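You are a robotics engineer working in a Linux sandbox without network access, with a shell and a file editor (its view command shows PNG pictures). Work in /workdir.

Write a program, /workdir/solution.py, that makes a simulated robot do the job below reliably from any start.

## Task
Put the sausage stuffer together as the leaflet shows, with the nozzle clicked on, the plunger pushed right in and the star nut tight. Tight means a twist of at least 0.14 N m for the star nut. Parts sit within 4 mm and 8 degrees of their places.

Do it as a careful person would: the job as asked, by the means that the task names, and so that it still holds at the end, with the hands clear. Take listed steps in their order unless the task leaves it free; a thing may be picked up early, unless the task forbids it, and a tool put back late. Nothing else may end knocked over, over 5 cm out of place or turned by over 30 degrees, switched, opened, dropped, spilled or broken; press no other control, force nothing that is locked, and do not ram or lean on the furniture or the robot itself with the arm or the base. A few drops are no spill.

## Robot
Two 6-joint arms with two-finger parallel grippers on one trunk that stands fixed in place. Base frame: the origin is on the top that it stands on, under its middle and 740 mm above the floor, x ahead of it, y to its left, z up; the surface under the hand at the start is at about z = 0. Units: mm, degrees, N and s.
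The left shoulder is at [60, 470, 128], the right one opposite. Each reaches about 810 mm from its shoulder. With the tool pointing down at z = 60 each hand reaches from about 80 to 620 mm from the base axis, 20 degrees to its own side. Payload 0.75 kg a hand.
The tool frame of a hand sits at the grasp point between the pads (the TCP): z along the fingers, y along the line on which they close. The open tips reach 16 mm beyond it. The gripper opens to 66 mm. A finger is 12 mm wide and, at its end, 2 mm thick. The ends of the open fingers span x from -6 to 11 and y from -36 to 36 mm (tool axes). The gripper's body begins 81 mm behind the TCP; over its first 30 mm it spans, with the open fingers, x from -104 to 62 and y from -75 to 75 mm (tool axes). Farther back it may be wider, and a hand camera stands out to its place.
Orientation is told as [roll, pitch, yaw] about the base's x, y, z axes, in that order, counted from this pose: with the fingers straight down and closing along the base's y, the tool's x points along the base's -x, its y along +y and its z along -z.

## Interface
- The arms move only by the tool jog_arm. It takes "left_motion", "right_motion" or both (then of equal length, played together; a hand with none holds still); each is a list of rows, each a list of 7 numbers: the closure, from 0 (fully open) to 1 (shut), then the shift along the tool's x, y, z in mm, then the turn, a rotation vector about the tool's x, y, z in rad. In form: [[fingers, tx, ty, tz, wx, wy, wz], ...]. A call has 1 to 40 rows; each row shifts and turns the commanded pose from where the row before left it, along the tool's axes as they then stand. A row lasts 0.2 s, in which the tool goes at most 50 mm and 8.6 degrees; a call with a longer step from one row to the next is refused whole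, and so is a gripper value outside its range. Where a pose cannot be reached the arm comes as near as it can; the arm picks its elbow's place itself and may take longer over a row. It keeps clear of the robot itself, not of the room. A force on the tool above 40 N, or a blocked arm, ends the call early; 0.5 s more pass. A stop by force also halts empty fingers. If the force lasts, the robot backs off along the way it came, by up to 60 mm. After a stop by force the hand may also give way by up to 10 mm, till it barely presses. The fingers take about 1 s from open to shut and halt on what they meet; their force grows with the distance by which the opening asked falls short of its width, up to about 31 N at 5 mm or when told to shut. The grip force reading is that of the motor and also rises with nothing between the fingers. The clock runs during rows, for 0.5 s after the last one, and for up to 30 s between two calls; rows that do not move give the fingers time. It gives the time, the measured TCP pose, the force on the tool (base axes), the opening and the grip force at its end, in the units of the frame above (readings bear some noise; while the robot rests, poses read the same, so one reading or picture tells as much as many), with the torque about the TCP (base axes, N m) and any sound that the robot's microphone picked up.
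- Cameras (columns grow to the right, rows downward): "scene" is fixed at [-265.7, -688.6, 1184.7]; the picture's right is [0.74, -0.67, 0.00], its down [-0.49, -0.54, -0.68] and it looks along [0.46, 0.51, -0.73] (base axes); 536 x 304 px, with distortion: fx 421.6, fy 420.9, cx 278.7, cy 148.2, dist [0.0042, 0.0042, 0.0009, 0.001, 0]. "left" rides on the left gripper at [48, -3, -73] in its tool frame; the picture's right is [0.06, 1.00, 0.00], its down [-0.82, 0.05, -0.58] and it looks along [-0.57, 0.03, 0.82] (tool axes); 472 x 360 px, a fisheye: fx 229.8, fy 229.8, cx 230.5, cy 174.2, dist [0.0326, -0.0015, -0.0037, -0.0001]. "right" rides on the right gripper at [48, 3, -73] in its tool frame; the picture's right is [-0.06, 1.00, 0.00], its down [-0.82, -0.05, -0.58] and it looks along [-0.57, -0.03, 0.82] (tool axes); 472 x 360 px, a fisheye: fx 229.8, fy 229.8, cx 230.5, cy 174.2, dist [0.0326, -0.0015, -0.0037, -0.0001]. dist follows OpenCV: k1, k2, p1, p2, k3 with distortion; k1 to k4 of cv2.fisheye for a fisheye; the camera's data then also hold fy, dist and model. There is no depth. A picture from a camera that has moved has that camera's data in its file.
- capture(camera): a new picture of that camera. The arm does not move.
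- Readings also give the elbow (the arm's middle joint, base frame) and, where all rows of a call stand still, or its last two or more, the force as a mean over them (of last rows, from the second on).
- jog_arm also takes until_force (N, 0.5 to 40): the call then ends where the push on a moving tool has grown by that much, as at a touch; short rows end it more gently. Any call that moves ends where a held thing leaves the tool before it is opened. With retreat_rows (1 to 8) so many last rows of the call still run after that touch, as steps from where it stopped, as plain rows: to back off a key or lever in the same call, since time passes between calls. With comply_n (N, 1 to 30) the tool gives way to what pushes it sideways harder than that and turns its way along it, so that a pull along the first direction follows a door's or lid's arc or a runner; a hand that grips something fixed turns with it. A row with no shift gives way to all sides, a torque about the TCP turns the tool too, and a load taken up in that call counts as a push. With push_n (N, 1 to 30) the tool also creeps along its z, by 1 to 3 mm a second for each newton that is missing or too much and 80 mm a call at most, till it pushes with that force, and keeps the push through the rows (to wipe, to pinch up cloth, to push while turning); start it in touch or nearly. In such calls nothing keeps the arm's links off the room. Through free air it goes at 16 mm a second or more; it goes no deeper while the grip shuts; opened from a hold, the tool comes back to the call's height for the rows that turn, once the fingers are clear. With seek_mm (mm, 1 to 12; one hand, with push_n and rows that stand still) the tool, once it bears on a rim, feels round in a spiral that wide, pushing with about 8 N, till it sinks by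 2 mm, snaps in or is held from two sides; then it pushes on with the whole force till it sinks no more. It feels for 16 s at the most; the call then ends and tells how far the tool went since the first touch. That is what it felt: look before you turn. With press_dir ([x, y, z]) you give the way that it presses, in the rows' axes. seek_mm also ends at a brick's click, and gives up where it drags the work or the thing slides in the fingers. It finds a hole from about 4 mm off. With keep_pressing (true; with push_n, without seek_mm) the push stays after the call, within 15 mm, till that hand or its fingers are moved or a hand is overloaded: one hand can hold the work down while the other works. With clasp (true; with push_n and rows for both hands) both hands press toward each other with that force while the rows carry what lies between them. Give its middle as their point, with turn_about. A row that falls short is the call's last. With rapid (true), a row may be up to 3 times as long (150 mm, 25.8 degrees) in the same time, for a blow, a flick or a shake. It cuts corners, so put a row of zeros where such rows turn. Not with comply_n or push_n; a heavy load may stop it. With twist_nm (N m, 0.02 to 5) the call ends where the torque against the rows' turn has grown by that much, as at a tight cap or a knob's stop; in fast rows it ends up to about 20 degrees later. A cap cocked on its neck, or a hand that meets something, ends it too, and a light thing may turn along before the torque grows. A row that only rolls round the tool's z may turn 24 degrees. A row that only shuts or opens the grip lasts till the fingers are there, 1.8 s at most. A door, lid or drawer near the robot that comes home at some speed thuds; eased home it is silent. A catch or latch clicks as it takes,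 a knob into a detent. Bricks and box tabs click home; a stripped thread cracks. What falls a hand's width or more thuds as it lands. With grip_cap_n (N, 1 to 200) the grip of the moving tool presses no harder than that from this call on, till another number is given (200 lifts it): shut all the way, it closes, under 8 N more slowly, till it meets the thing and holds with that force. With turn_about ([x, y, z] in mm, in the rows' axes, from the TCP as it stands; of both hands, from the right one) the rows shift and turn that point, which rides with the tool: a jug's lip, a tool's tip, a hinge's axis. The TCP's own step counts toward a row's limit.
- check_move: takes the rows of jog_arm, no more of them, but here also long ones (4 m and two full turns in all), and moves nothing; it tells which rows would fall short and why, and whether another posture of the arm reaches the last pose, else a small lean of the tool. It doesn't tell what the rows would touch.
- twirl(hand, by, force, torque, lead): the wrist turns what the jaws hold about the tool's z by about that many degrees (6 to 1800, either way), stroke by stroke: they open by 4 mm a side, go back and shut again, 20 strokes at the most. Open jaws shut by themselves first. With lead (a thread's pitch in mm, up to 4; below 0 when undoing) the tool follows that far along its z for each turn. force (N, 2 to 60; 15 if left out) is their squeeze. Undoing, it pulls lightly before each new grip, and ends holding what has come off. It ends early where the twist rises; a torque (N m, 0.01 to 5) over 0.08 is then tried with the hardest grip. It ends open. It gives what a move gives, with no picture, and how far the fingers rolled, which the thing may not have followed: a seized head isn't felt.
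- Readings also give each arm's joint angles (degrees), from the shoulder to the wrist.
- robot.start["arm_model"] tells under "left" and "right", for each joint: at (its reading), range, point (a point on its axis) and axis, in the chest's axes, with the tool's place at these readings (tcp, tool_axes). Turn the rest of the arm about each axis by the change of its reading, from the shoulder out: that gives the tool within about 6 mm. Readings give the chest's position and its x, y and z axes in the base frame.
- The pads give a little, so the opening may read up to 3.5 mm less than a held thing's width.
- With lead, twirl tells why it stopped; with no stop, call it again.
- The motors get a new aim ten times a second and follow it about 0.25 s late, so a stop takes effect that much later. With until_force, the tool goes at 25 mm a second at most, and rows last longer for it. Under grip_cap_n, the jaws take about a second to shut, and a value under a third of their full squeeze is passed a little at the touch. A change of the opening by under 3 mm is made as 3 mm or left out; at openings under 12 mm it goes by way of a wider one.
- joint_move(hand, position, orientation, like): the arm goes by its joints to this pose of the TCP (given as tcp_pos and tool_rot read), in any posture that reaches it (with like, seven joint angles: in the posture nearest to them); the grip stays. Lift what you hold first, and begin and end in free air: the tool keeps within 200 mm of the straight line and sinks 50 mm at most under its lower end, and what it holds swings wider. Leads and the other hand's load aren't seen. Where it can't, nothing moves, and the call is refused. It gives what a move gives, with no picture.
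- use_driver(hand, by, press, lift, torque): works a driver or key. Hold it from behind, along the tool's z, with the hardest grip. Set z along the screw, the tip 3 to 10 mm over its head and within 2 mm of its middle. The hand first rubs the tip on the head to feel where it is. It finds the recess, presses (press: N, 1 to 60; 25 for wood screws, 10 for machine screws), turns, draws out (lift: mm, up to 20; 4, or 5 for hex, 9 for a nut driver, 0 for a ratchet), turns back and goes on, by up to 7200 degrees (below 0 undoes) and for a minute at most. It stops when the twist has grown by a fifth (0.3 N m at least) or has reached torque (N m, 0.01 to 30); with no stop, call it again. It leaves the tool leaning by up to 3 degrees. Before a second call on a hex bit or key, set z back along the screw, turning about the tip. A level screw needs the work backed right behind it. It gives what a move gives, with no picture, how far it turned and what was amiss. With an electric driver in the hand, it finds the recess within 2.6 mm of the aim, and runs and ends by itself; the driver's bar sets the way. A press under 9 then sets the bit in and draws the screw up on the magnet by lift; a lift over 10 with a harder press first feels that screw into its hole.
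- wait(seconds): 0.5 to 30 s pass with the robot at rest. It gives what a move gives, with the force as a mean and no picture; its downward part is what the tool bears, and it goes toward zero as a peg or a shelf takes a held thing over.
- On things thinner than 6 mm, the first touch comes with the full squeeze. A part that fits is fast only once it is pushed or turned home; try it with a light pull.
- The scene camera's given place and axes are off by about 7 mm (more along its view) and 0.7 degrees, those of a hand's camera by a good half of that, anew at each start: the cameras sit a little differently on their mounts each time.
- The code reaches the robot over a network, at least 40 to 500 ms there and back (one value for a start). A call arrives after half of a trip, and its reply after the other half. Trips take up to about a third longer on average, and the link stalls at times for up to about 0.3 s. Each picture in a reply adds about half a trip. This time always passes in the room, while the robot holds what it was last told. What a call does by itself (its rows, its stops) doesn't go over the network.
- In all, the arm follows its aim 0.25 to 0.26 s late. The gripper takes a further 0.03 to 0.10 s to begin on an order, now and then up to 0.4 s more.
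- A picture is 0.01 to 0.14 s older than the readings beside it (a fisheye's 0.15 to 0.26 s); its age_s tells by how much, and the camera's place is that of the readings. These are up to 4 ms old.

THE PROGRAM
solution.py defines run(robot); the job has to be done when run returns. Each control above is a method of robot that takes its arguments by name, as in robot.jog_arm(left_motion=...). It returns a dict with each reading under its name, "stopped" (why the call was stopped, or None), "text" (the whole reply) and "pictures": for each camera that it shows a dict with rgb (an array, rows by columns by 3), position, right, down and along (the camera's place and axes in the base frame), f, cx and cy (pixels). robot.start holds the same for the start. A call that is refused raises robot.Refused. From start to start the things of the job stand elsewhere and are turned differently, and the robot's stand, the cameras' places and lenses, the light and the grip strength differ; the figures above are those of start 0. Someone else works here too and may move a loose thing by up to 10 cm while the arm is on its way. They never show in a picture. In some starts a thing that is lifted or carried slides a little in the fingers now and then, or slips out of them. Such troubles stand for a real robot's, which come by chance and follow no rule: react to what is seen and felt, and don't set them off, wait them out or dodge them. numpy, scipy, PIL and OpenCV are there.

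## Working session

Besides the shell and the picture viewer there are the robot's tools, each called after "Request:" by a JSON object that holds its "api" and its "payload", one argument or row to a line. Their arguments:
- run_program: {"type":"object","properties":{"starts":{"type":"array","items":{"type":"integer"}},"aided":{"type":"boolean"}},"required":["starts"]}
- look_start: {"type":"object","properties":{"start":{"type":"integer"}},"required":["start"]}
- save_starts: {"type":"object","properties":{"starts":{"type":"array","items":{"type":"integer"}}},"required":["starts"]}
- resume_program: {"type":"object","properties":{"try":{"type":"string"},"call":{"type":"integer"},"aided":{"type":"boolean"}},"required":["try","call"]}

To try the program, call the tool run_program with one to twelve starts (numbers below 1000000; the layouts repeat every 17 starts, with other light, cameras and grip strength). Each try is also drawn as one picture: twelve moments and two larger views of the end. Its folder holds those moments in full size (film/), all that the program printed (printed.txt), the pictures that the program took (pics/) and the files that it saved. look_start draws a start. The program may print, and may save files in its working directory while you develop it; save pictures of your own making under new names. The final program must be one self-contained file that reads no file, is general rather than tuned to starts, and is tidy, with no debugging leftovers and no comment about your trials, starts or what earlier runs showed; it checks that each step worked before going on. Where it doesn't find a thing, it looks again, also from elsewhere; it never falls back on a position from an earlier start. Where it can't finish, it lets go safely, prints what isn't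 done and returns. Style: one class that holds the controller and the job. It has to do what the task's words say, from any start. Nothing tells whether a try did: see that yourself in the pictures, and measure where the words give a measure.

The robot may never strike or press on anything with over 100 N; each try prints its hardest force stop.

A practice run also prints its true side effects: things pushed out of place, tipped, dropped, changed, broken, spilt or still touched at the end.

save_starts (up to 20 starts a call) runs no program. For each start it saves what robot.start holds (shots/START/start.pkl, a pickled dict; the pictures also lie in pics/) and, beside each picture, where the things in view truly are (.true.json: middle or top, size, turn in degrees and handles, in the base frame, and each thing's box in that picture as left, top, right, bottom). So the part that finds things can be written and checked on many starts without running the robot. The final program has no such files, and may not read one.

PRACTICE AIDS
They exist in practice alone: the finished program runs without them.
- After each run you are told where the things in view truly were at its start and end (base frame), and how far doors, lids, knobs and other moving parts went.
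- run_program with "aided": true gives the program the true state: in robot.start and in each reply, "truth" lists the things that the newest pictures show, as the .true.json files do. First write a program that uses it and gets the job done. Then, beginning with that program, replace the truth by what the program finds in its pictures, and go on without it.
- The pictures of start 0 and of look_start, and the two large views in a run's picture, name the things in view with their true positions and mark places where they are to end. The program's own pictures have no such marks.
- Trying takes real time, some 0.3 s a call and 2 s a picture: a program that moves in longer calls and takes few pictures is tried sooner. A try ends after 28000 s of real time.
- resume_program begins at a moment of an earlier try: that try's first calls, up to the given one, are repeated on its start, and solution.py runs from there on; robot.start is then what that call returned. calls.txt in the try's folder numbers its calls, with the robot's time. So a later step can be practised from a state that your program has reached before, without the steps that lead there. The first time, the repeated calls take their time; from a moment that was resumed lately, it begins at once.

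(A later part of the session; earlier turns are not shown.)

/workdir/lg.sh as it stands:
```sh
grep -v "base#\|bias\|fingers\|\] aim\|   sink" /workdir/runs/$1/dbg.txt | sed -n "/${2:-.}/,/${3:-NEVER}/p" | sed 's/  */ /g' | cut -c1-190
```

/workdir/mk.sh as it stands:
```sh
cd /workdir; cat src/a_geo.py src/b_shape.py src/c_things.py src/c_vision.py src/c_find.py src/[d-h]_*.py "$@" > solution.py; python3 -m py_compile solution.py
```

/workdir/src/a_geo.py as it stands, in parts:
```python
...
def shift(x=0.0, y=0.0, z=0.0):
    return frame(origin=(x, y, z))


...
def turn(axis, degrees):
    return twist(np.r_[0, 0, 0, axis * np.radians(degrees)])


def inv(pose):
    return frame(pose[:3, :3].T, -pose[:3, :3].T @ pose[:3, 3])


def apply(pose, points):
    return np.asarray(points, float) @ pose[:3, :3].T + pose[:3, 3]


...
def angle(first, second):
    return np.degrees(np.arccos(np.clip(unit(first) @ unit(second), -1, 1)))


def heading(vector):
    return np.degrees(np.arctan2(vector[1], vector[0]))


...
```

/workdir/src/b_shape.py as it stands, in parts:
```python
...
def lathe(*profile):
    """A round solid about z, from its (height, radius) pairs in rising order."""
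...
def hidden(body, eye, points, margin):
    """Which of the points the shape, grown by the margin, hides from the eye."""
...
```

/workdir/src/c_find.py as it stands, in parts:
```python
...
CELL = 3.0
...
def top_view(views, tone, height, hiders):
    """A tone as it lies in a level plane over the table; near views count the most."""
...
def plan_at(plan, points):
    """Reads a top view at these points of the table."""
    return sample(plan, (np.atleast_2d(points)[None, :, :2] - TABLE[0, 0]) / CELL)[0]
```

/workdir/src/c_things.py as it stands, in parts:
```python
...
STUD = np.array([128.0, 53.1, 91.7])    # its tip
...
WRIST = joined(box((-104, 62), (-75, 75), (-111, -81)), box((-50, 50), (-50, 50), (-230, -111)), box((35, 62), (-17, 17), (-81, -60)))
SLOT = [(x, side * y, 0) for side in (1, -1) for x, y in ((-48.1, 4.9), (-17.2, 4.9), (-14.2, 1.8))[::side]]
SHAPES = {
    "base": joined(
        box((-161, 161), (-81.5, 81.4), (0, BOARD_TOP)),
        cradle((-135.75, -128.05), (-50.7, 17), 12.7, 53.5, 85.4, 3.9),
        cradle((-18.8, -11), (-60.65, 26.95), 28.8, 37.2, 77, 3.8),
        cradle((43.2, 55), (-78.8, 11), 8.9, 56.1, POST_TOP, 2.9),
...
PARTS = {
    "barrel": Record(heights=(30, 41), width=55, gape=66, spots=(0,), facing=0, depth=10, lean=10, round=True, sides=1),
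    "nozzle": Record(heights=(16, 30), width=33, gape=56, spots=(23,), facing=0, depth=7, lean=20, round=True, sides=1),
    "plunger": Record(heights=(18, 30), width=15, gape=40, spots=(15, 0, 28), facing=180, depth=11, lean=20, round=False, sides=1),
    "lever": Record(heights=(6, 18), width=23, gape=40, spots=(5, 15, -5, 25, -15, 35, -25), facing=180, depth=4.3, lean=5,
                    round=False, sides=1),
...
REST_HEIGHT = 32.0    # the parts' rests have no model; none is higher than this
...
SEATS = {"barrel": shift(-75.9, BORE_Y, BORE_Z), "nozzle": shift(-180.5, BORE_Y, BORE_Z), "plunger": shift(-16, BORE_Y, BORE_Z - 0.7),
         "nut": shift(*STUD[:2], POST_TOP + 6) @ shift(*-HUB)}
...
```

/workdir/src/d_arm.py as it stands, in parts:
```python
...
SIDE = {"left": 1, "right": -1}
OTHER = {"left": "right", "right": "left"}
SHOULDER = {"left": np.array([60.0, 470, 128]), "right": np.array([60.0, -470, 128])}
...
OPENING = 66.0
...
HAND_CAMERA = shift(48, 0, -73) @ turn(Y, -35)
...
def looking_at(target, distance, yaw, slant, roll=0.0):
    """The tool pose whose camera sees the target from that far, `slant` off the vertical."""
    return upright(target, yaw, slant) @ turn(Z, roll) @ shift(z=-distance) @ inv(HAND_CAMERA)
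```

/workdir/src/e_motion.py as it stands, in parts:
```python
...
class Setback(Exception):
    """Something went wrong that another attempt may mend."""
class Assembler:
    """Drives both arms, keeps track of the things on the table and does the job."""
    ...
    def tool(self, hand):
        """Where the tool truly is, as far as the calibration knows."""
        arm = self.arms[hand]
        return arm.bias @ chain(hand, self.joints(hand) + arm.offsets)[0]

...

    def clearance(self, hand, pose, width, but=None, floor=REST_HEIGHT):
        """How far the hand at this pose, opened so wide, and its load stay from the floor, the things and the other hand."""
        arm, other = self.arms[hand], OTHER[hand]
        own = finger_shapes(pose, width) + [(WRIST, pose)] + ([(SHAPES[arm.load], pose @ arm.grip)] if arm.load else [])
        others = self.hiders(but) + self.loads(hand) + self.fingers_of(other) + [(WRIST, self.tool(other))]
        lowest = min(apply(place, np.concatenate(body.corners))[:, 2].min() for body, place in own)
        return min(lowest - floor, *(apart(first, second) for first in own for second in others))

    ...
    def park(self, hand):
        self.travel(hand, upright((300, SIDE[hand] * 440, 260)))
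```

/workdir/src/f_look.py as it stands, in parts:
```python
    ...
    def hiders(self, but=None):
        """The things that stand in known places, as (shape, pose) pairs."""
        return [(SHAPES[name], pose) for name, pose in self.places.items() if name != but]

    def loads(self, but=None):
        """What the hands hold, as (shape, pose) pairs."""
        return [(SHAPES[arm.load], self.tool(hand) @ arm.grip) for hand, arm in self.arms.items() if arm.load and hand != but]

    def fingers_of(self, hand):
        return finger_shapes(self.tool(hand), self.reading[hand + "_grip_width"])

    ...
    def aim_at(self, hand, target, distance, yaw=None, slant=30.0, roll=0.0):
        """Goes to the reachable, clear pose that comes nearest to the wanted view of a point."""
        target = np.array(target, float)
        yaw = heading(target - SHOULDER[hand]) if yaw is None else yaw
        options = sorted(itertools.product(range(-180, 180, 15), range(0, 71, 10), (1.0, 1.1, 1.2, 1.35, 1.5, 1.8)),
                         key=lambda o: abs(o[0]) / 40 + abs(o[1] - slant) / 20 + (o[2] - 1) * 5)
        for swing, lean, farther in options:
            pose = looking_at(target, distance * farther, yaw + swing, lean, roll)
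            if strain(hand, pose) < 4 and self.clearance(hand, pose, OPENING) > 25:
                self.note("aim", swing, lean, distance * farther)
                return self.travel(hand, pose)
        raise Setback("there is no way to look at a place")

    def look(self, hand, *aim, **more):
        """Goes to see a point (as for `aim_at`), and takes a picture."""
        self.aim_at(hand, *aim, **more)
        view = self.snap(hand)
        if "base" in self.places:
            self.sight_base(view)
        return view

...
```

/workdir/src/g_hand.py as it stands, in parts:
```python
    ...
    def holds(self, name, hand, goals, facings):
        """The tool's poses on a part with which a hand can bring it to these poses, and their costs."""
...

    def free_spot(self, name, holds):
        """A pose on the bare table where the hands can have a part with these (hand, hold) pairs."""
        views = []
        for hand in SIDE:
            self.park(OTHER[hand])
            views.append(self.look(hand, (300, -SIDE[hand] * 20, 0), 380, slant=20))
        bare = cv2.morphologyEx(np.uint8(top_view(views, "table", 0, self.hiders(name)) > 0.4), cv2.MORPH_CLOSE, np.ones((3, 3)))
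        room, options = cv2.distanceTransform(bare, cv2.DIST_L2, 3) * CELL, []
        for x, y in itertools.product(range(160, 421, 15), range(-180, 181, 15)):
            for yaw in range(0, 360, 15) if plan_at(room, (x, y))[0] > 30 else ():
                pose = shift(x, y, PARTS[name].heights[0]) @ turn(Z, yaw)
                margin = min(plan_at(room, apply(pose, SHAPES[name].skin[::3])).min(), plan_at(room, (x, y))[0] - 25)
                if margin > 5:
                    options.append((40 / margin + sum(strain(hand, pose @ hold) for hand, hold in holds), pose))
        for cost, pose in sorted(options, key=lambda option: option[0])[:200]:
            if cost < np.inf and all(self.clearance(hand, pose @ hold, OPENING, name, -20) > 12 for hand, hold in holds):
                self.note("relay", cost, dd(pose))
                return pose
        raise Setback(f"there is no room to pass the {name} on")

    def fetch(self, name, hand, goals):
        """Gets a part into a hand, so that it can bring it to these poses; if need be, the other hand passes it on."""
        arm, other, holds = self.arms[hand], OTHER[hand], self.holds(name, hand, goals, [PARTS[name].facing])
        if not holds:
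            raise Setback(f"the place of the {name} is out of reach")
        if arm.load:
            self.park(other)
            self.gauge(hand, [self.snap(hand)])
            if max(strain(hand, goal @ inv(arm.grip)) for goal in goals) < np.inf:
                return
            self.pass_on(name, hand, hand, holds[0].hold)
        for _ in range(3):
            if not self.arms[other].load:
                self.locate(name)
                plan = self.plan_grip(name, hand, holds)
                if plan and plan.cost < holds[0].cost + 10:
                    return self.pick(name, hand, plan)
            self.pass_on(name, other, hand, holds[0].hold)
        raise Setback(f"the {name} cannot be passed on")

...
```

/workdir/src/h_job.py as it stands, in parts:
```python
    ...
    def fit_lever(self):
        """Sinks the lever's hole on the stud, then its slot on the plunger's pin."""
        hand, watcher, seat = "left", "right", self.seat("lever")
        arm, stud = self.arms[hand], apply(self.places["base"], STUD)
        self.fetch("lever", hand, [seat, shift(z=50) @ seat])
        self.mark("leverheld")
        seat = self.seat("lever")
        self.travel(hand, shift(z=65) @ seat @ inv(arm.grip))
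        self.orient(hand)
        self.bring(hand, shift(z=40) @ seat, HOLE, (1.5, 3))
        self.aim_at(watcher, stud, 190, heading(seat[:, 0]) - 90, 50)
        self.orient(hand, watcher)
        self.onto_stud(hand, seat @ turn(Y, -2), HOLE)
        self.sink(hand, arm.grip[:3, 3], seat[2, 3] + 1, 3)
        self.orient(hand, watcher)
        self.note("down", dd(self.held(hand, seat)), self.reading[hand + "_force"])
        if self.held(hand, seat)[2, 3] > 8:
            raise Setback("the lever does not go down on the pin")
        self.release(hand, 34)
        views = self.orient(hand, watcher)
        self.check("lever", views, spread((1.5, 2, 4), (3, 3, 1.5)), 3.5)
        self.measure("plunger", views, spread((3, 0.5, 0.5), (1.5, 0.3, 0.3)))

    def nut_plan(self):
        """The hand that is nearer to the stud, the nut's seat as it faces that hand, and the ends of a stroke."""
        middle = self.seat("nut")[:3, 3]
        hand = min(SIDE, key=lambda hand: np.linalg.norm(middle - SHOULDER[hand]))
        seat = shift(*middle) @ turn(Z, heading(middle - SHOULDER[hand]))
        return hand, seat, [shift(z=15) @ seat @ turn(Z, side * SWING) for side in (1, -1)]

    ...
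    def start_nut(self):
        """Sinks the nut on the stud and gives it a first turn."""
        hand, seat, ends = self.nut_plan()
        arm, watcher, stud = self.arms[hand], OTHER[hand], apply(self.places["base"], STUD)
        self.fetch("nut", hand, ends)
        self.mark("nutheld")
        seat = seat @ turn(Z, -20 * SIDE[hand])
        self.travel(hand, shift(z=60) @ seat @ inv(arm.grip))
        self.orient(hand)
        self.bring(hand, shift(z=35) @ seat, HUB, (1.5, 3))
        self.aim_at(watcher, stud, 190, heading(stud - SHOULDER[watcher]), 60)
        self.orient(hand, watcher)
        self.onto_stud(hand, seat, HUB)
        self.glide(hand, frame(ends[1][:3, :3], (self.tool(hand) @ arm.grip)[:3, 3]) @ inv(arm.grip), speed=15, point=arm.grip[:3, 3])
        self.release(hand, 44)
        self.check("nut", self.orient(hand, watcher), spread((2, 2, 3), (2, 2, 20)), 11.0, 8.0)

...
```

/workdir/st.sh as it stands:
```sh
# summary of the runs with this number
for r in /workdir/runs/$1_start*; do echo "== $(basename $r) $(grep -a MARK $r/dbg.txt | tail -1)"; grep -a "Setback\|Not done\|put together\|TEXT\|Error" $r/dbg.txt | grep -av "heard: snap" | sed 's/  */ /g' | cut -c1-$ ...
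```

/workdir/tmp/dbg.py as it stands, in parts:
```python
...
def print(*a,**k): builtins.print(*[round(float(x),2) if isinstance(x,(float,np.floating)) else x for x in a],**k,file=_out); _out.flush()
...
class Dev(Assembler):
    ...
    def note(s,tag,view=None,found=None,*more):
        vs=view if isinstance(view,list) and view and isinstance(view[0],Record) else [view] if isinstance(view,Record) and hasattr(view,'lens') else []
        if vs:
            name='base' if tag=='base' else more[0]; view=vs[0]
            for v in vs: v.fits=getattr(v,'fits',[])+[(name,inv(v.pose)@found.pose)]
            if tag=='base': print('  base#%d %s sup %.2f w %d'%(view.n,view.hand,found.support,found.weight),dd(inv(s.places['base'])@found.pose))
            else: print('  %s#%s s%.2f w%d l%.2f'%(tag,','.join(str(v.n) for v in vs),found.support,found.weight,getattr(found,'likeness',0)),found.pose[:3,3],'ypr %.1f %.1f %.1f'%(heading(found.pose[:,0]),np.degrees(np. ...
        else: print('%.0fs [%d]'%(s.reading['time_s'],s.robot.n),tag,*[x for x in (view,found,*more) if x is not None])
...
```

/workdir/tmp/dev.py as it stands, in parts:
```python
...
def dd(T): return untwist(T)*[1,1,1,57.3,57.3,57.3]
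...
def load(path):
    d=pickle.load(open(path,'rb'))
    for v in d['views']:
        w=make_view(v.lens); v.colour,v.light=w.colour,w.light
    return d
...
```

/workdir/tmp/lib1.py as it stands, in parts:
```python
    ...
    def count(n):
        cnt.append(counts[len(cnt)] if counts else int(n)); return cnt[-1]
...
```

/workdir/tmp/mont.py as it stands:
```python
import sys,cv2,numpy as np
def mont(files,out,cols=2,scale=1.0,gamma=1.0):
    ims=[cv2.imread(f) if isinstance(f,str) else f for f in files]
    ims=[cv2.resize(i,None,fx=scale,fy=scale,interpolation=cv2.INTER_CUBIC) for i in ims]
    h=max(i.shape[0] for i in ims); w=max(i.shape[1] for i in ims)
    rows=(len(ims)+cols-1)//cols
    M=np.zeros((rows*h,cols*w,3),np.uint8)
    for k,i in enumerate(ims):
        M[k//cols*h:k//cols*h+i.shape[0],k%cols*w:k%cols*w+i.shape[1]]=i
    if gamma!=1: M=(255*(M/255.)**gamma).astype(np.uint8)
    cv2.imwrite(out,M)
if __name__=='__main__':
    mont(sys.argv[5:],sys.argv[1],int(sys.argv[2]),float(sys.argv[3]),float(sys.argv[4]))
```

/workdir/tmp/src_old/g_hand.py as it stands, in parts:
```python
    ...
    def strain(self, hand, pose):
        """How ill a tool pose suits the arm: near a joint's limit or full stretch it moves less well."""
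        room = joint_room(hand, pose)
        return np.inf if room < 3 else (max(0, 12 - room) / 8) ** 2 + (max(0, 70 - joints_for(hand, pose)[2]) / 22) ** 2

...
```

```bash
cd /workdir; python3 tmp/x7.py; cat tmp/x7.py; cat tmp/x9.py; cat tmp/dev.py; cat tmp/x8.py
```

```text
0 barrel(273,259,10) barrelR(269,260,-80) leaflet(703,117,-89) lever(570,-306,-90) leverR(561,-272,180) nozzle(446,379,-141) nozzleR(444,374,-121) nut(448,276,154) plunger(308,-132,-83) plungerR(307,-124,-83)
1 barrel(238,155,30) barrelR(234,155,-60) leaflet(693,-14,-89) lever(388,-239,-69) leverR(411,-235,-169) nozzle(289,354,-108) nozzleR(289,348,-88) nut(447,273,78) plunger(207,-64,-109) plungerR(210,-57,-109)
2 barrel(192,253,30) barrelR(188,253,-60) leaflet(691,198,-92) lever(455,-230,-106) nozzle(327,401,-75) nozzleR(330,397,-55) nut(550,393,-100) plunger(279,-96,-53)
3 barrel(271,120,2) barrelR(267,121,-88) leaflet(681,48,-81) lever(434,-319,108) leverR(546,-272,175) nozzle(367,385,-99) nozzleR(368,380,-79) nut(489,254,-128) plunger(296,-127,-96) plungerR(297,-119,-96)
4 barrel(100,159,22) barrelR(96,159,-68) leaflet(608,157,-90) lever(394,-205,-175) leverR(380,-290,180) nozzle(195,370,-108) nozzleR(195,364,-88) nut(376,300,18) plunger(123,-172,-117)
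5 barrel(147,215,33) barrelR(143,215,-57) leaflet(589,257,-82) lever(415,-196,88) leverR(430,-240,-180) nozzle(243,424,-145) nozzleR(239,419,-125) nut(377,412,-124) plunger(250,-101,-94)
6 barrel(224,174,21) barrelR(220,174,-69) leaflet(662,73,-83) lever(480,-390,-141) leverR(551,-314,-167) nozzle(268,372,-141) nozzleR(265,367,-121) nut(458,276,172) plunger(223,-130,-115) plungerR(226,-123,-115)
7 barrel(227,212,33) barrelR(223,212,-57) lever(431,-126,-136) nozzle(463,399,-146) nozzleR(460,395,-126) nut(547,420,-43) plunger(199,-20,-66)
8 barrel(226,270,13) barrelR(222,272,-77) lever(487,-272,174) nozzle(402,488,-80) nozzleR(405,483,-61) nut(512,366,94) plunger(308,-53,-78)
9 barrel(285,239,5) barrelR(281,241,-85) leaflet(682,111,-86) lever(491,-247,20) leverR(467,-280,-169) nozzle(459,365,-113) nozzleR(459,360,-93) nut(473,284,-106) plunger(244,-76,-96) plungerR(244,-68,-96)
10 barrel(250,193,34) barrelR(246,193,-56) leaflet(673,120,-85) lever(443,-280,-60) leverR(505,-295,-154) nozzle(386,302,-82) nozzleR(389,298,-62) nut(438,386,-140) plunger(184,-123,-52) plungerR(179,-117,-52)
11 barrel(257,228,-30) barrelR(255,231,-120) leaflet(655,57,-90) lever(496,-252,28) leverR(587,-239,147) nozzle(468,366,-85) nozzleR(470,361,-65) nut(496,244,-123) plunger(191,-33,-88) plungerR(191,-25,-88)
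12 barrel(249,262,19) barrelR(245,263,-71) leaflet(644,251,-81) lever(469,-169,-135) nozzle(404,423,-115) nozzleR(403,418,-95) nut(472,357,23) plunger(230,51,-72) plungerR(228,58,-72)
13 barrel(168,149,14) barrelR(164,150,-76) leaflet(617,65,-96) lever(454,-303,-104) leverR(418,-291,172) nozzle(329,360,-129) nozzleR(327,355,-109) nut(366,203,171) plunger(204,-159,-117) plungerR(208,-152,-117)
14 barrel(262,217,8) barrelR(259,218,-82) leaflet(702,117,-92) lever(554,-242,-91) leverR(506,-268,-179) nozzle(446,347,-89) nozzleR(448,342,-69) nut(552,217,-127) plunger(290,-119,-95) plungerR(291,-112,-95)
15 barrel(192,80,-22) barrelR(189,83,-112) leaflet(601,15,-90) lever(467,-201,87) leverR(380,-390,180) nozzle(136,237,-80) nozzleR(138,232,-60) nut(440,162,42) plunger(120,-192,-66) plungerR(116,-185,-66)
16 barrel(198,202,23) barrelR(194,203,-67) lever(462,-177,37) leverR(472,-216,171) nozzle(298,368,-146) nozzleR(295,363,-126) nut(445,368,71) plunger(241,-41,-67) plungerR(238,-34,-67)
exec(open('/workdir/tmp/dev.py').read())
for st in range(17):
    t=truth_of(st); print(st,' '.join('%s(%d,%d,%d)'%(k.replace(' rest','R')[:8],*v['centre'][:2],v.get('yaw',0)) for k,v in sorted(t.items()) if 'basin' not in k))
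exec(open('/workdir/tmp/dev.py').read())
ims=[]
for r in sys.argv[1:]:
    d=pickle.load(open(f'/workdir/runs/{r}/log.pkl','rb')); vs=d['views'][-4:]
    for v in vs:
        w=make_view(v.lens); v.colour,v.light=w.colour,w.light
    H=[(SHAPES[n],p) for n,p in d['places'].items()]
    for sel in (vs[:2],vs):
        m=top_view(sel,'table',0,H); im=cv2.cvtColor(np.uint8(np.clip(m,0,1)*255),cv2.COLOR_GRAY2BGR)
        for x in range(100,700,100): im[:,int((x-30)/3)]=(0,0,255)
        for y in range(-500,600,100): im[int((y+600)/3)]=(0,0,255) if y else (0,255,0)
        ims.append(cv2.resize(np.ascontiguousarray(im[60:-80].transpose(1,0,2)[::-1,::-1]),None,fx=2,fy=2))
    ims.append(cv2.resize(draw(vs[2],[],1),ims[-1].shape[1::-1]))
mont(ims,'/workdir/tmp/a.png',3)
import sys,pickle,glob,time
sys.path.insert(0,'/workdir/tmp')
from mont import mont
ORDER=['a_geo','b_shape','c_things','c_vision','c_find','d_arm','e_motion','f_look','g_hand','h_job']
import os
for _f in ORDER:
    if os.path.exists(f'/workdir/src/{_f}.py') and _f<'e': exec(compile(open(f'/workdir/src/{_f}.py').read(),_f,'exec'))
exec(compile(''.join(open(f'/workdir/src/{_f}.py').read() for _f in ORDER if _f>='e' and os.path.exists(f'/workdir/src/{_f}.py')),'cls','exec'))
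np.set_printoptions(suppress=True,linewidth=200,precision=2)
def draw(view,items,s=2,gamma=.75,hiders=(),mask=True,crop=None):
    im=cv2.resize(np.ascontiguousarray(view.lens['rgb'][:,:,::-1]),None,fx=s,fy=s,interpolation=cv2.INTER_CUBIC)
    im=(255*(im/255.)**gamma).astype(np.uint8)
    if mask:
        b=cv2.resize(view.blocked,None,fx=s,fy=s,interpolation=cv2.INTER_NEAREST); im[(b-cv2.erode(b,np.ones((2,2))))>0]=(255,0,255)
    for k,(m,T) in enumerate(items):
        v=seen_edges(view,m,T,[it for j,it in enumerate(items) if j!=k]+list(hiders))
        for p in v.pixels: cv2.circle(im,tuple(np.round(((p+.5)*s-.5)*16).astype(int)),int(6+2*s),[(0,255,0),(255,255,0),(0,255,255),(255,128,0)][k%4],-1,cv2.LINE_AA,4)
    if crop is not None:
        c,r=crop; c=project(view,apply(inv(view.pose),c)); r=np.ones(2,int)*r
        x,y=np.clip(c,r,np.array([472,360])-r).astype(int); im=im[(y-r[1])*s:(y+r[1])*s,(x-r[0])*s:(x+r[0])*s]
    return np.ascontiguousarray(im[::-1,::-1])
def readpose(r,h): return frame(Rotation.from_euler('xyz',r[h+'_tool_rot'],degrees=True).as_matrix(),r[h+'_tcp_pos'])@turn(Y,180)
def dd(T): return untwist(T)*[1,1,1,57.3,57.3,57.3]
import json
NAMES={'stuffer barrel':'barrel','plunger':'plunger','stuffer lever':'lever','sausage nozzle':'nozzle','star nut':'nut','leaflet':'leaflet'}
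def truth_of(st):
    out={}
    for f in glob.glob(f'/workdir/shots/{st%17}/pics/*.true.json'):
        for t in json.load(open(f))['things']: out[NAMES.get(t['name'],t['name'])]=t
    return out
def load(path):
    d=pickle.load(open(path,'rb'))
    for v in d['views']:
        w=make_view(v.lens); v.colour,v.light=w.colour,w.light
    return d
HEIGHT=dict(barrel=42,nozzle=30,plunger=32,lever=10,nut=11,leaflet=0)
def rect(v,T,xs,ys,s=10,plane=None):
    eye=apply(inv(T),v.pose[:3,3]); 
    side=unit(np.cross(X,eye*[0,1,1])) if plane is None else plane
    gx,gy=np.meshgrid(np.arange(xs[0],xs[1],1/s),np.arange(ys[0],ys[1],1/s))
    P=gx[...,None]*X+gy[...,None]*side
    im=cv2.remap(np.ascontiguousarray(v.lens['rgb'][:,:,::-1]),project(v,apply(inv(v.pose)@T,P)).astype(np.float32),None,cv2.INTER_CUBIC)
    for x in range(int(np.ceil(xs[0]/5))*5,xs[1],5):
        c=int((x-xs[0])*s); im[:12 if x%10 else 22,c]=(0,0,255); im[-12:,c]=(0,0,255); im[::6,c]=(0,255,0)
        if x%10==0: cv2.putText(im,str(x),(c+2,32),0,.45,(0,0,255),1)
    for y in range(int(np.ceil(ys[0]/5))*5,ys[1],5):
        im[int((y-ys[0])*s),::6]=(0,255,0)
    cv2.putText(im,'eye %d %d'%(eye[0],np.hypot(*eye[1:])),(5,im.shape[0]-18),0,.5,(0,0,0),1)
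    return im
def ray(v,px,py,s=1,off=(0,0)):
    """ray (camera axes) of a pixel in the rotated, scaled viewer picture"""
    u=471-(off[0]+(px+.5)/s-.5); w=359-(off[1]+(py+.5)/s-.5); L=v.lens
    p=cv2.fisheye.undistortPoints(np.array([[[u,w]]],float),np.array([[L['f'],0,L['cx']],[0,L['fy'],L['cy']],[0,0,1]]),np.array(L['dist'][:4],float))[0,0]
    return unit(np.r_[p,1])
def hit(v,T,r,axis,val):
    C=inv(T)@v.pose; d=C[:3,:3]@r; return C[:3,3]+d*(val-C[axis,3])/d[axis]
def script(a):
    a.find_base(); a.survey(); a.mark('survey'); a.fit_barrel(); a.mark('barrel')
    for hand,spot in (('left',(300,-20)),('right',(300,20)),('left',(180,-20)),('right',(180,20))):
        a.park(OTHER[hand]); a.look(hand,(*spot,0),380,slant=20)
```

```bash
cd /workdir; sh st.sh 024 200; sh st.sh 025 200; grep -a MARK runs/024_start0/dbg.txt; ls runs/024_start0 runs/024_start4 shots | head -80
```

```text
== 024_start0 MARK tighten_nut call 949 t=1612
Setback while putting the plunger in: the plunger's head catches on the barrel
The stuffer is put together.
== 024_start15 MARK fit_barrel call 131 t=265
Setback while moving the nut aside: there is no room to pass the nut on
Setback while moving the nut aside: there is no room to pass the nut on
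Setback while moving the nut aside: there is no room to pass the nut on
== 024_start4 MARK fit_barrel call 120 t=237
Setback while moving the nut aside: there is no room to pass the nut on
Setback while moving the nut aside: there is no room to pass the nut on
Setback while moving the nut aside: there is no room to pass the nut on
Setback while moving the nut aside: there is no room to pass the nut on
== 024_start5 MARK plungerheld call 223 t=464
Setback while moving the nut aside: the nut has moved
== 025_start15 MARK barrel call 122 t=250
== 025_start4 MARK survey call 66 t=140
 [94] TEXT stopped in row 7 (left hand): the held thing left the tool; the commanded pose is now the measured one ['stopped in row 7 (left hand): the held thing left the tool; the commanded pose is no
 raise Setback(stopped)
<run_path>.Setback: stopped in row 7 (left hand): the held thing left the tool; the commanded pose is now the measured one
MARK find_base call 50 t=97
MARK survey call 66 t=124
MARK fit_barrel call 128 t=208
MARK clear_nut call 183 t=288
MARK fit_nozzle call 235 t=570
MARK check_nozzle call 238 t=574
MARK plungerheld call 266 t=612
MARK plungerheld call 317 t=673
MARK fit_plunger call 366 t=726
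MARK push_plunger call 389 t=759
MARK leverheld call 473 t=894
MARK fit_lever call 566 t=981
MARK nutheld call 668 t=1117
MARK start_nut call 752 t=1200
MARK tighten_nut call 949 t=1612
runs/024_start0:
calls.txt
dbg.txt
film
film.png
log.pkl
pics
printed.txt
solution.py
state_check_nozzle.pkl
state_clear_nut.pkl
state_find_base.pkl
state_fit_barrel.pkl
state_fit_lever.pkl
state_fit_nozzle.pkl
state_fit_plunger.pkl
state_leverheld.pkl
state_nutheld.pkl
state_plungerheld.pkl
state_push_plunger.pkl
state_start_nut.pkl
state_survey.pkl
state_tighten_nut.pkl

runs/024_start4:
dbg.txt
pics
printed.txt
solution.py
state_find_base.pkl
state_fit_barrel.pkl
state_survey.pkl

shots:
0
1
10
11
12
13
14
15
16
2
3
4
5
6
7
8
9
```

View /workdir/runs/024_start0/film.png

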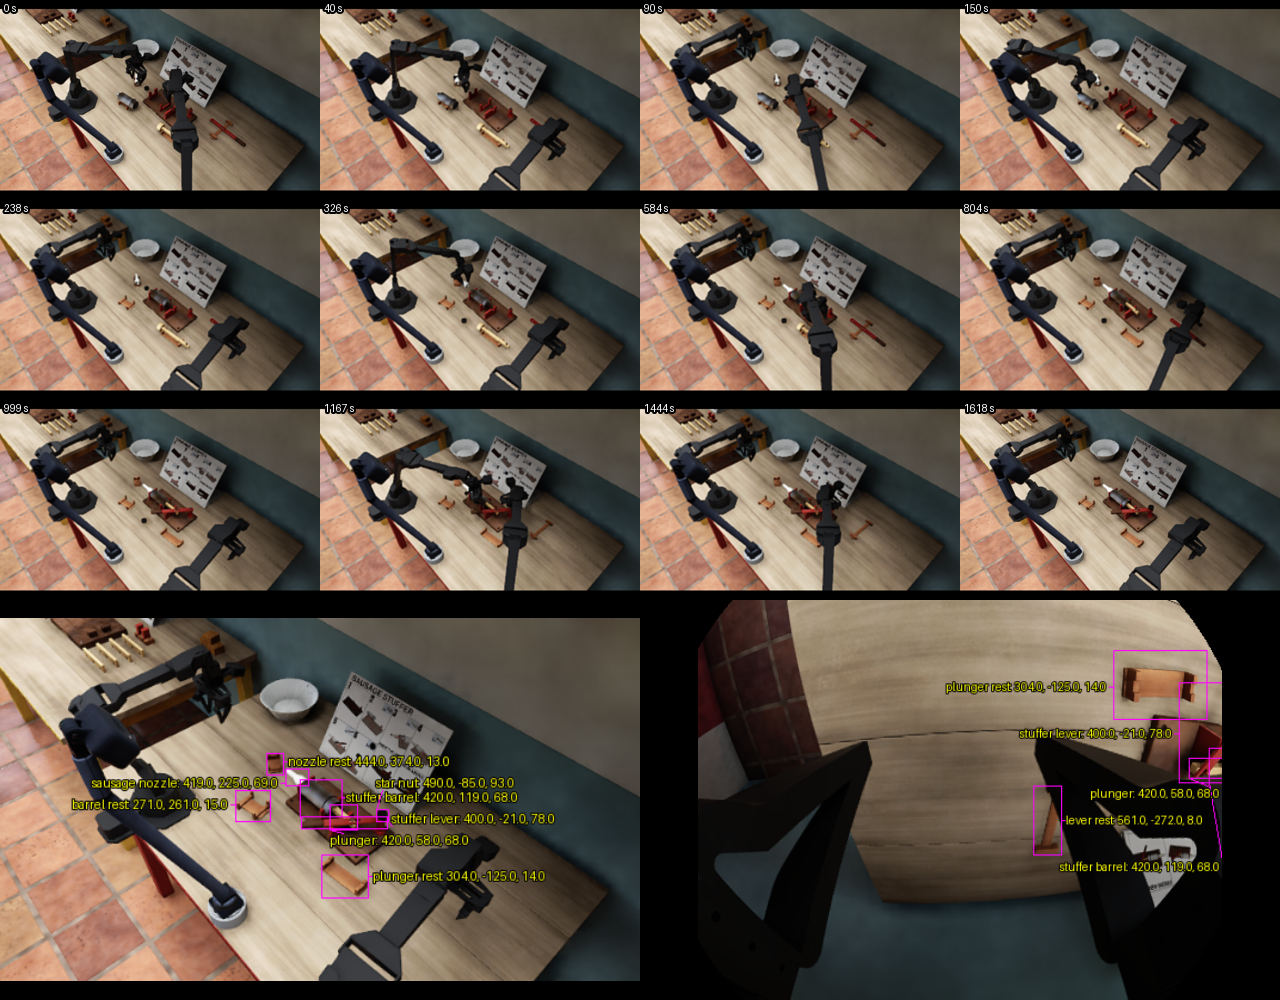

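```bash
cd /workdir; python3 - <<'E'
exec(open('/workdir/tmp/dev.py').read())
ims=[cv2.imread(f'/workdir/shots/{s}/pics/'+[f for f in os.listdir(f'/workdir/shots/{s}/pics') if f.endswith('scene.png')][0]) for s in (4,15,13,5)]
ims=[cv2.resize(i,None,fx=1.6,fy=1.6,interpolation=cv2.INTER_CUBIC) for i in ims]
mont(ims,'/workdir/tmp/a.png',2)
E
```

```text
(no output)
```

View /workdir/tmp/a.png

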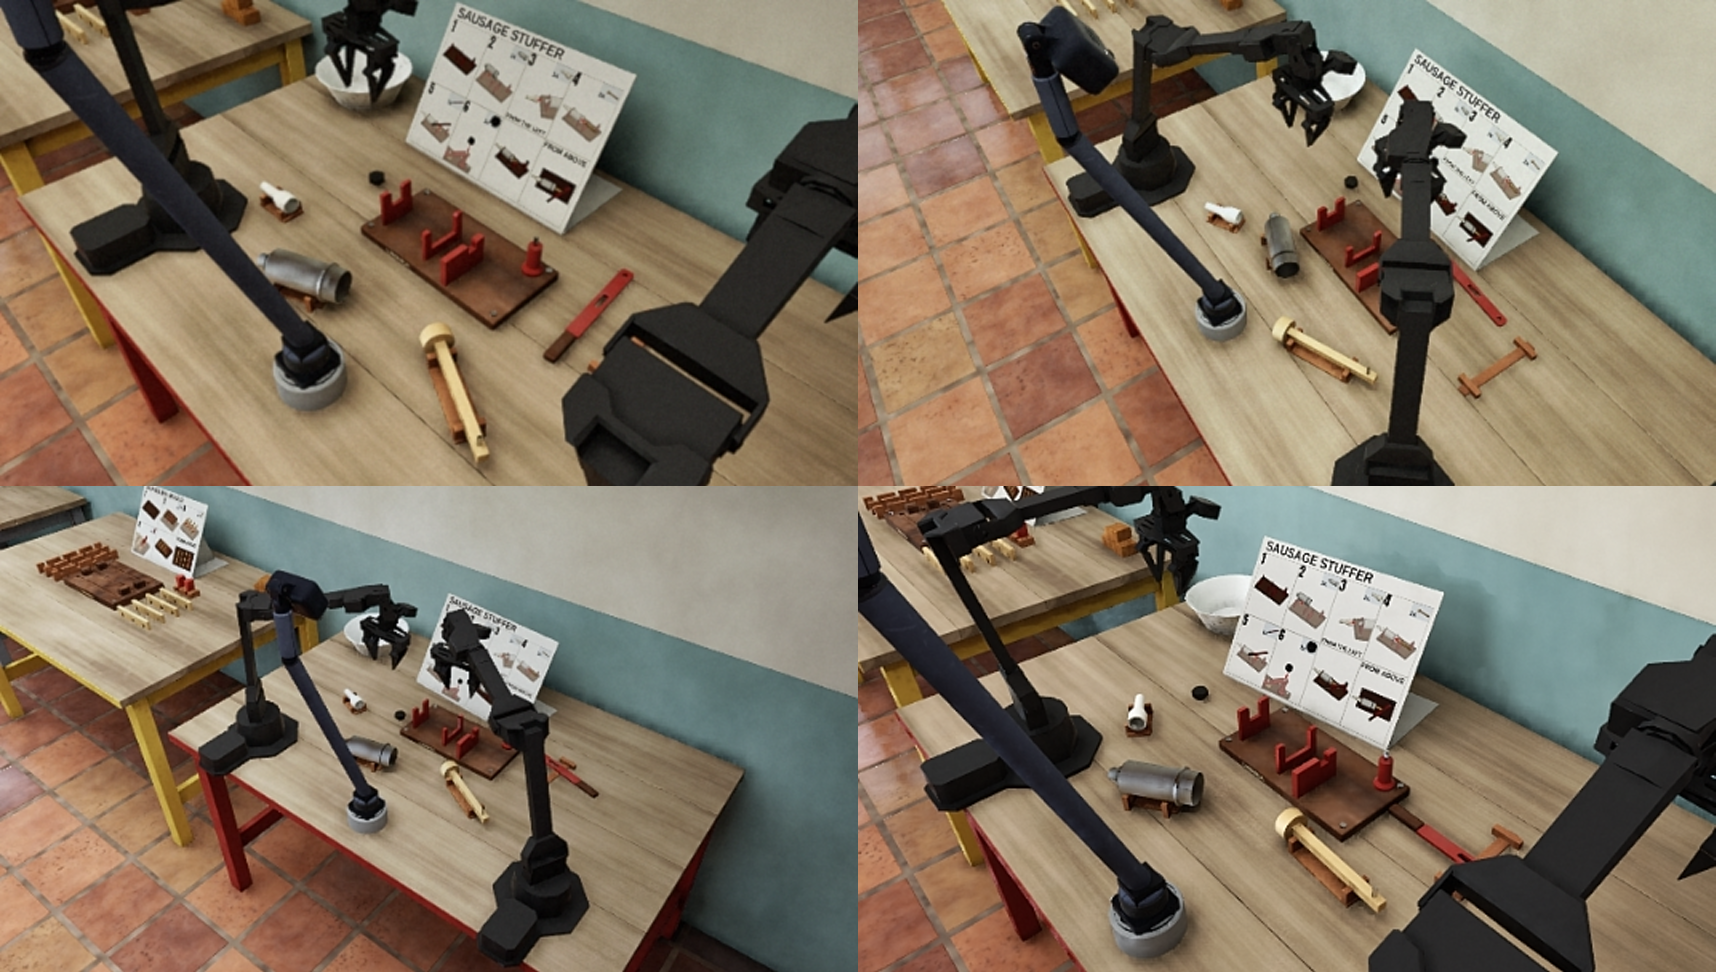

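```bash
cd /workdir; tail -2 runs/024_start0/dbg.txt; grep -a "relay\|plan " runs/024_start0/dbg.txt; cp -r src tmp/src_old3; python3 - <<'E'
import re
def sub(f,a,b,n=1):
    s=open(f).read(); assert s.count(a)>=1,(f,a); open(f,'w').write(s.replace(a,b) if n==0 else s.replace(a,b,n))
sub('src/c_things.py','SLOT = [','TRUNK = lathe((0, 0), (0, 48), (70, 48), (70, 25), (500, 25), (500, 0))\nSLOT = [')
sub('src/e_motion.py','''    def clearance(self, hand, pose, width, but=None, floor=REST_HEIGHT):''','''    def clearance(self, hand, pose, width, but=None, floor=REST_HEIGHT, more=()):''')
sub('src/e_motion.py','''        others = self.hiders(but) + self.loads(hand) + self.fingers_of(other) + [(WRIST, self.tool(other))]
''','''        others = [*self.hiders(but), *self.loads(hand), *self.fingers_of(other), (WRIST, self.tool(other)), (TRUNK, np.eye(4)), *more]
''')
s=open('src/g_hand.py').read()
a=s.index('    def free_spot'); b=s.index('    def fetch')
s=s[:a]+'''    def free_spot(self, name, holds):
        """A pose on the bare table where the hands can have a part with these (hand, hold) pairs, now and later."""
        part, views, options = PARTS[name], [], []
        for hand in SIDE:
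            self.park(OTHER[hand])
            views.append(self.look(hand, (self.places["base"][0, 3] - 150, -SIDE[hand] * 20, 0), 380, slant=20))
        bare = cv2.morphologyEx(np.uint8(top_view(views, "table", 0, self.hiders(name)) > 0.4), cv2.MORPH_CLOSE, np.ones((3, 3)))
        room = cv2.distanceTransform(bare, cv2.DIST_L2, 3) * CELL
        sides = [turn(Z, 360 * side / part.sides) for side in range(part.sides)]
        for x, y in itertools.product(range(100, 461, 15), range(-240, 241, 15)):
            for yaw in range(0, 360 // part.sides, 15) if plan_at(room, (x, y))[0] > 30 else ():
                pose = shift(x, y, part.heights[0]) @ turn(Z, yaw)
                margin = min(plan_at(room, apply(pose, SHAPES[name].skin[::3])).min(), plan_at(room, (x, y))[0] - 25)
                if margin > 5:
                    tools = [(hand, min((pose @ side @ hold for side in sides), key=lambda tool: strain(hand, tool))) for hand, hold in holds]
                    options.append((40 / min(margin, 30) + sum(strain(*tool) for tool in tools), tools))
        later = [(SHAPES[other], self.places["base"] @ seat) for other, seat in SEATS.items()]
        for cost, tools in sorted(options, key=lambda option: option[0])[:600]:
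            if cost < np.inf and all(self.clearance(hand, tool, part.gape, name, -20, later) > 15 for hand, tool in tools):
                self.note("relay", cost, dd(tools[0][1] @ inv(holds[0][1])))
                return tools[0][1] @ inv(holds[0][1])
        raise Setback(f"there is no room to pass the {name} on")

'''+s[b:]
open('src/g_hand.py','w').write(s)
E
cat > tmp/w1.py <<'E'
exec(open('/workdir/tmp/dev.py').read())
bases=pickle.load(open('/workdir/tmp/bases.pkl','rb'))
print(type(bases), list(bases.items())[:1] if isinstance(bases,dict) else bases[:1])
E
python3 tmp/w1.py; cat shots/4/pics/*scene.true.json | head -60
```

```text
The stuffer is put together.
cpu 693.38
143s [69] plan 0.02 [  2.8   0.    7.2   0.  170.    0. ] [  2.8   0.    7.2   0.  170.    0. ]
230s [139] relay 1.5 [265.  75.  11.   0.   0.  90.]
230s [139] plan 0.0 [  0.8   0.   12.7   0.  165.    0. ] [  0.8   0.   12.7   0.  165.    0. ]
294s [187] plan 0.0 [ 23.3   0.   10.9   0.  160.    0. ] [ 23.3   0.   10.9   0.  160.    0. ]
585s [242] plan 0.01 [  13.3    0.     6.9 -177.3    0.    31.3] [  13.3    0.     6.9 -177.3    0.    31.3]
789s [401] relay 2.69 [220. -60.   6.   0.   0.  45.]
789s [401] plan 0.56 [   2.1    0.    12.4 -179.8    0.     7.9] [   2.1    0.    12.4 -179.8    0.     7.9]
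854s [445] plan 2.4 [   5.7   -0.    13.6 -177.3    0.    31.3] [   5.7   -0.    13.6 -177.3    0.    31.3]
1005s [578] relay 2.47 [ 220.  -60.   11.   -0.   -0. -150.]
1005s [578] plan 0.0 [  0.8   0.   12.7   0.  165.    0. ] [  0.4  -0.6  12.7  83.3 144.3 -11. ]
1082s [635] plan 0.38 [ -0.5   0.   12.9   0.  160.    0. ] [   0.2   -0.4   12.9 -145.6   84.1   25.7]
<class 'dict'> [(0, array([[ -0.03,   1.  ,   0.  , 435.29],
       [ -1.  ,  -0.03,  -0.  ,  41.  ],
       [ -0.  ,   0.  ,   1.  ,   0.  ],
       [  0.  ,   0.  ,   0.  ,   1.  ]]))]
{"time_s": 0.0, "things": [{"name": "stuffer barrel", "centre": [100.0, 159.0, 42.0], "size": [66.0, 66.0, 156.0], "yaw": 22.0, "tilt": 90, "foot_top_z": [5.0, 79.0], "box": [161, 155, 220, 190]}, {"name": "plunger", "centre": [123.0, -172.0, 33.0], "size": [216.0, 48.0, 50.0], "yaw": -117.0, "tilt": 0, "foot_top_z": [8.0, 58.0], "box": [262, 201, 305, 289]}, {"name": "stuffer lever", "centre": [394.0, -205.0, 6.0], "size": [249.0, 24.0, 14.0], "yaw": -175.0, "tilt": 1, "foot_top_z": [-4.0, 15.0], "box": [339, 168, 396, 227]}, {"name": "sausage nozzle", "centre": [195.0, 370.0, 30.0], "size": [34.0, 34.0, 85.0], "yaw": -108.0, "tilt": 90, "foot_top_z": [13.0, 47.0], "box": [162, 113, 186, 133]}, {"name": "star nut", "centre": [376.0, 300.0, 11.0], "size": [32.0, 32.0, 22.0], "yaw": 18.0, "tilt": 0, "foot_top_z": [0.0, 22.0], "box": [231, 107, 240, 116]}, {"name": "nozzle rest", "centre": [195.0, 364.0, 13.0], "size": [80.0, 48.0, 27.0], "yaw": -88.0, "tilt": 0, "foot_top_z": [0.0, 27.0], "box": [162, 116, 190, 140]}, {"name": "leaflet", "centre": [608.0, 157.0, 133.0], "size": [420.0, 193.0, 265.0], "yaw": -90.0, "tilt": 0, "foot_top_z": [0.0, 265.0], "box": [254, 1, 398, 147]}, {"name": "barrel rest", "centre": [96.0, 159.0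, 15.0], "size": [100.0, 70.0, 31.0], "yaw": -68.0, "tilt": 0, "foot_top_z": [0.0, 31.0], "box": [171, 176, 205, 196]}, {"name": "lever rest", "centre": [380.0, -290.0, 8.0], "size": [180.0, 50.0, 16.0], "yaw": 180.0, "tilt": 0, "foot_top_z": [0.0, 16.0], "box": [367, 192, 405, 233]}]}
```

```bash
cd /workdir; cat > tmp/w1.py <<'E'
exec(open('/workdir/tmp/dev.py').read())
a=Assembler.__new__(Assembler)
for c in ((440,45),(430,35),(450,55),(437,145),(341,46),(392,97),(385,-4),(336,-59)):
  for yaw in (-90,):
    base=shift(*c,2.5)@turn(Z,yaw); a.places={'base':base,'plunger':base@SEATS['plunger']}
    seat=a.seat('lever'); out=[]
    for hand,f in (('left',180),('right',180),('right',0)):
        h=a.holds('lever',hand,[seat,shift(z=50)@seat],[f]); out.append('%s %d: '%(hand,f)+('%.1f x=%.0f lean=%.0f'%(h[0].cost,h[0].hold[0,3],angle(h[0].hold[:3,2],-Z)) if h else '-'))
    hand,s,ends=a.nut_plan(); h=a.holds('nut',hand,ends,[0])
    s=a.seat('plunger'); e=shift(133,0,.2); hp=a.holds('plunger','right',[s@e@shift(z=50),s@e@shift(-55)],[180])
    s=a.seat('barrel'); hb=a.holds('barrel','left',[s,shift(z=60)@s],[0])
    s=a.seat('nozzle'); hn=a.holds('nozzle','left',[s,s@shift(-30,0,30)],[0])
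    print(c,out,'nut',hand,'%.1f %.0f'%(h[0].cost,angle(h[0].hold[:3,2],-Z)),'pl %.1f ba %.1f no %.1f'%(hp[0].cost,hb[0].cost,hn[0].cost))
E
python3 tmp/w1.py;  sh lg.sh 024_start0 "MARK leverheld" "MARK fit_lever"
```

```text
(440, 45) ['left 180: 1.5 x=6 lean=20', 'right 180: 10.2 x=-20 lean=35', 'right 0: -'] nut right 0.5 20 pl 0.0 ba 0.0 no 0.0
(430, 35) ['left 180: 1.6 x=6 lean=20', 'right 180: 2.6 x=2 lean=5', 'right 0: 2.6 x=8 lean=5'] nut right 0.2 20 pl 0.0 ba 0.0 no 0.0
(450, 55) ['left 180: 1.4 x=6 lean=20', 'right 180: -', 'right 0: -'] nut right 0.8 25 pl 0.1 ba 0.0 no 0.0
(437, 145) ['left 180: 0.0 x=2 lean=5', 'right 180: -', 'right 0: -'] nut left 1.9 30 pl 1.6 ba 0.0 no 0.0
(341, 46) ['left 180: 0.6 x=3 lean=10', 'right 180: 0.4 x=1 lean=0', 'right 0: 0.3 x=8 lean=5'] nut right 0.0 15 pl 0.0 ba 0.0 no 0.0
(392, 97) ['left 180: 0.1 x=3 lean=10', 'right 180: -', 'right 0: -'] nut right 0.6 20 pl 0.1 ba 0.0 no 0.0
(385, -4) ['left 180: 2.5 x=16 lean=20', 'right 180: 0.0 x=2 lean=5', 'right 0: 0.0 x=8 lean=5'] nut right 0.0 15 pl 0.0 ba 0.0 no 0.0
(336, -59) ['left 180: -', 'right 180: 0.0 x=2 lean=5', 'right 0: 0.0 x=8 lean=5'] nut right 0.0 15 pl 0.0 ba 0.0 no 0.0
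MARK leverheld call 473 t=894
 gauge#81 s0.87 w132 l0.00 [399.4 -20.9 145.1] ypr 143.4 -0.3 -0.1 lever 23.5 [-0.9 -0.2 0.1 -0.2 -0.1 -0.1]
906s [480] bring [-0. -0.7 -0.9 -0. -0.1 0.3] [-0. -1.2 -1. ] [3.6, -5.3, 0.8]
 gauge#82,83 s0.87 w210 l0.00 [400. -18.4 116.3] ypr 144.0 0.0 -0.3 lever 23.5 [-0.1 -0.1 0.7 -0.3 0.1 -0. ]
916s [489] bring [-0.4 -0.1 0.3 -0.2 -0.2 0. ] [-0.4 -0.2 0. ] [-3.5, 6.0, -3.1]
 gauge#84,85 s0.88 w210 l0.00 [400. -20.4 111.8] ypr 143.9 2.2 -0.4 lever 23.5 [ 0.5 -0.1 -0.4 -0.3 0. 0.1]
919s [493] over [ 0.4 -0.5 10.2]
928s [504] bring [ 0.1 -0.6 -0.8 -0. -0.5 0.1] [ 0.1 -0.7 -1.7] [0.5, -0.7, -3.8]
 gauge#86,87 s0.85 w202 l0.00 [400.3 -19.1 104.6] ypr 143.9 2.6 0.0 lever 23.5 [-0.2 -0.1 -0.4 0. -0. -0. ]
931s [508] over [0.6 0.9 2.4]
940s [518] bring [-0.3 -0.7 1.6 -0.3 -0. -0. ] [-0.3 -0.7 1.5] [0.6, -0.7, -2.7]
 gauge#88,89 s0.89 w212 l0.00 [400.4 -19.8 107.5] ypr 143.7 2.0 -0.2 lever 23.5 [ 0. -0.1 0.5 0. 0.1 0. ]
942s [522] over [ 0.6 -0.2 6.5]
951s [532] bring [-1.2 0.5 0.9 0.1 0.5 -0.1] [-1.3 0.7 1.8] [5.1, -6.5, 0.4]
 gauge#90,91 s0.89 w211 l0.00 [400.3 -20.8 106. ] ypr 143.7 1.6 0.1 lever 23.5 [ 0.1 0.3 0.1 0. -0. -0.1]
954s [536] over [ 0.5 -1.2 5.7]
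 gauge#92,93 s0.88 w210 l0.00 [400.3 -20.7 92.2] ypr 143.5 -1.0 0.0 lever 23.5 [-0.2 -0.1 0.1 0.3 3.7 -0.1]
963s [548] on [ 0.5 -1.4 -3.3]
 gauge#94,95 s0.86 w190 l0.00 [399.8 -20.6 78.9] ypr 143.6 -0.4 0.0 lever 23.5 [0.3 0. 0.1 0.3 0.5 0. ]
971s [558] down [-0.8 0.6 0.8 0. 0.5 -0.2] [-1.7, 3.1, 2.6]
 part#96,97 s0.92 w173 l0.00 [399.6 -20.2 79.1] ypr 143.8 0.3 0.3 lever [-0.4 0.4 1. 0.3 -0.3 -0. ]
 part#96,97 s0.89 w66 l0.00 [418.9 59.1 66.8] ypr -89.9 0.8 0.3 plunger [ 0.1 -0.1 -0.3 0.4 -0.8 0.2]
MARK fit_lever call 566 t=981
```

```bash
cd /workdir; cat > tmp/ed.py <<'E'
def sub(f,a,b,n=1):
    f='/workdir/src/'+f; s=open(f).read(); assert s.count(a)>=1,(f,a); assert n==0 or s.count(a)==1,('ambiguous',f,a); open(f,'w').write(s.replace(a,b))
def block(f,a,b,new):
    f='/workdir/src/'+f; s=open(f).read(); i=s.index(a); j=s.index(b,i+1) if b else len(s); open(f,'w').write(s[:i]+new+s[j:])
E
python3 - <<'E'
exec(open('/workdir/tmp/ed.py').read())
sub('h_job.py','''        hand, watcher, seat = "left", "right", self.seat("lever")
        arm, stud = self.arms[hand], apply(self.places["base"], STUD)
        self.fetch("lever", hand, [seat, shift(z=50) @ seat])
''','''        goals = [shift(z=height) @ self.seat("lever") for height in (0, 50)]
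        hand = "right" if any(option.cost < 1.5 for option in self.holds("lever", "right", goals, [180])) else "left"
        arm, watcher, stud = self.arms[hand], OTHER[hand], apply(self.places["base"], STUD)
        self.fetch("lever", hand, goals)
''')
sub('h_job.py','self.aim_at(watcher, stud, 190, heading(seat[:, 0]) - 90, 50)','self.aim_at(watcher, stud, 190, slant=50)')
sub('h_job.py','self.aim_at(watcher, stud, 190, heading(stud - SHOULDER[watcher]), 60)','self.aim_at(watcher, stud, 190, slant=60)')
sub('f_look.py','''        for swing, lean, farther in options:
            pose = looking_at(target, distance * farther, yaw + swing, lean, roll)
            if strain(hand, pose) < 4 and self.clearance(hand, pose, OPENING) > 25:
''','''        wrist = inv(self.tool(OTHER[hand]))
        for swing, lean, farther in options:
            pose = looking_at(target, distance * farther, yaw + swing, lean, roll)
            in_sight = not hidden(WRIST, (wrist @ pose @ HAND_CAMERA)[:3, 3], apply(wrist, [target]), 0.0)[0]
            if strain(hand, pose) < 4 and in_sight and self.clearance(hand, pose, OPENING) > 25:
''')
E
cat > tmp/x3.py <<'E'
def script(a):
    import cProfile,pstats
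    p=cProfile.Profile(_time.process_time); 
    try: p.runcall(a.run)
    finally:
        s=pstats.Stats(p,stream=open('prof.txt','w')); s.sort_stats('cumtime').print_stats(70); s.sort_stats('tottime').print_stats(25)
E
cp tmp/x3.py tmp/x3p.py; echo 'def script(a): a.run()' > tmp/x3.py; python3 - <<'E'
import os
print(os.environ.get('OMP_NUM_THREADS'))
import cv2; print(cv2.getNumThreads(), cv2.__version__)
import numpy; print(numpy.__version__)
E
sed -i 's/cProfile.Profile(_time.process_time)/cProfile.Profile()/' tmp/x3p.py; sh mk.sh tmp/dbg.py tmp/x3p.py
```

```text
None
2 4.12.0
2.3.5
```

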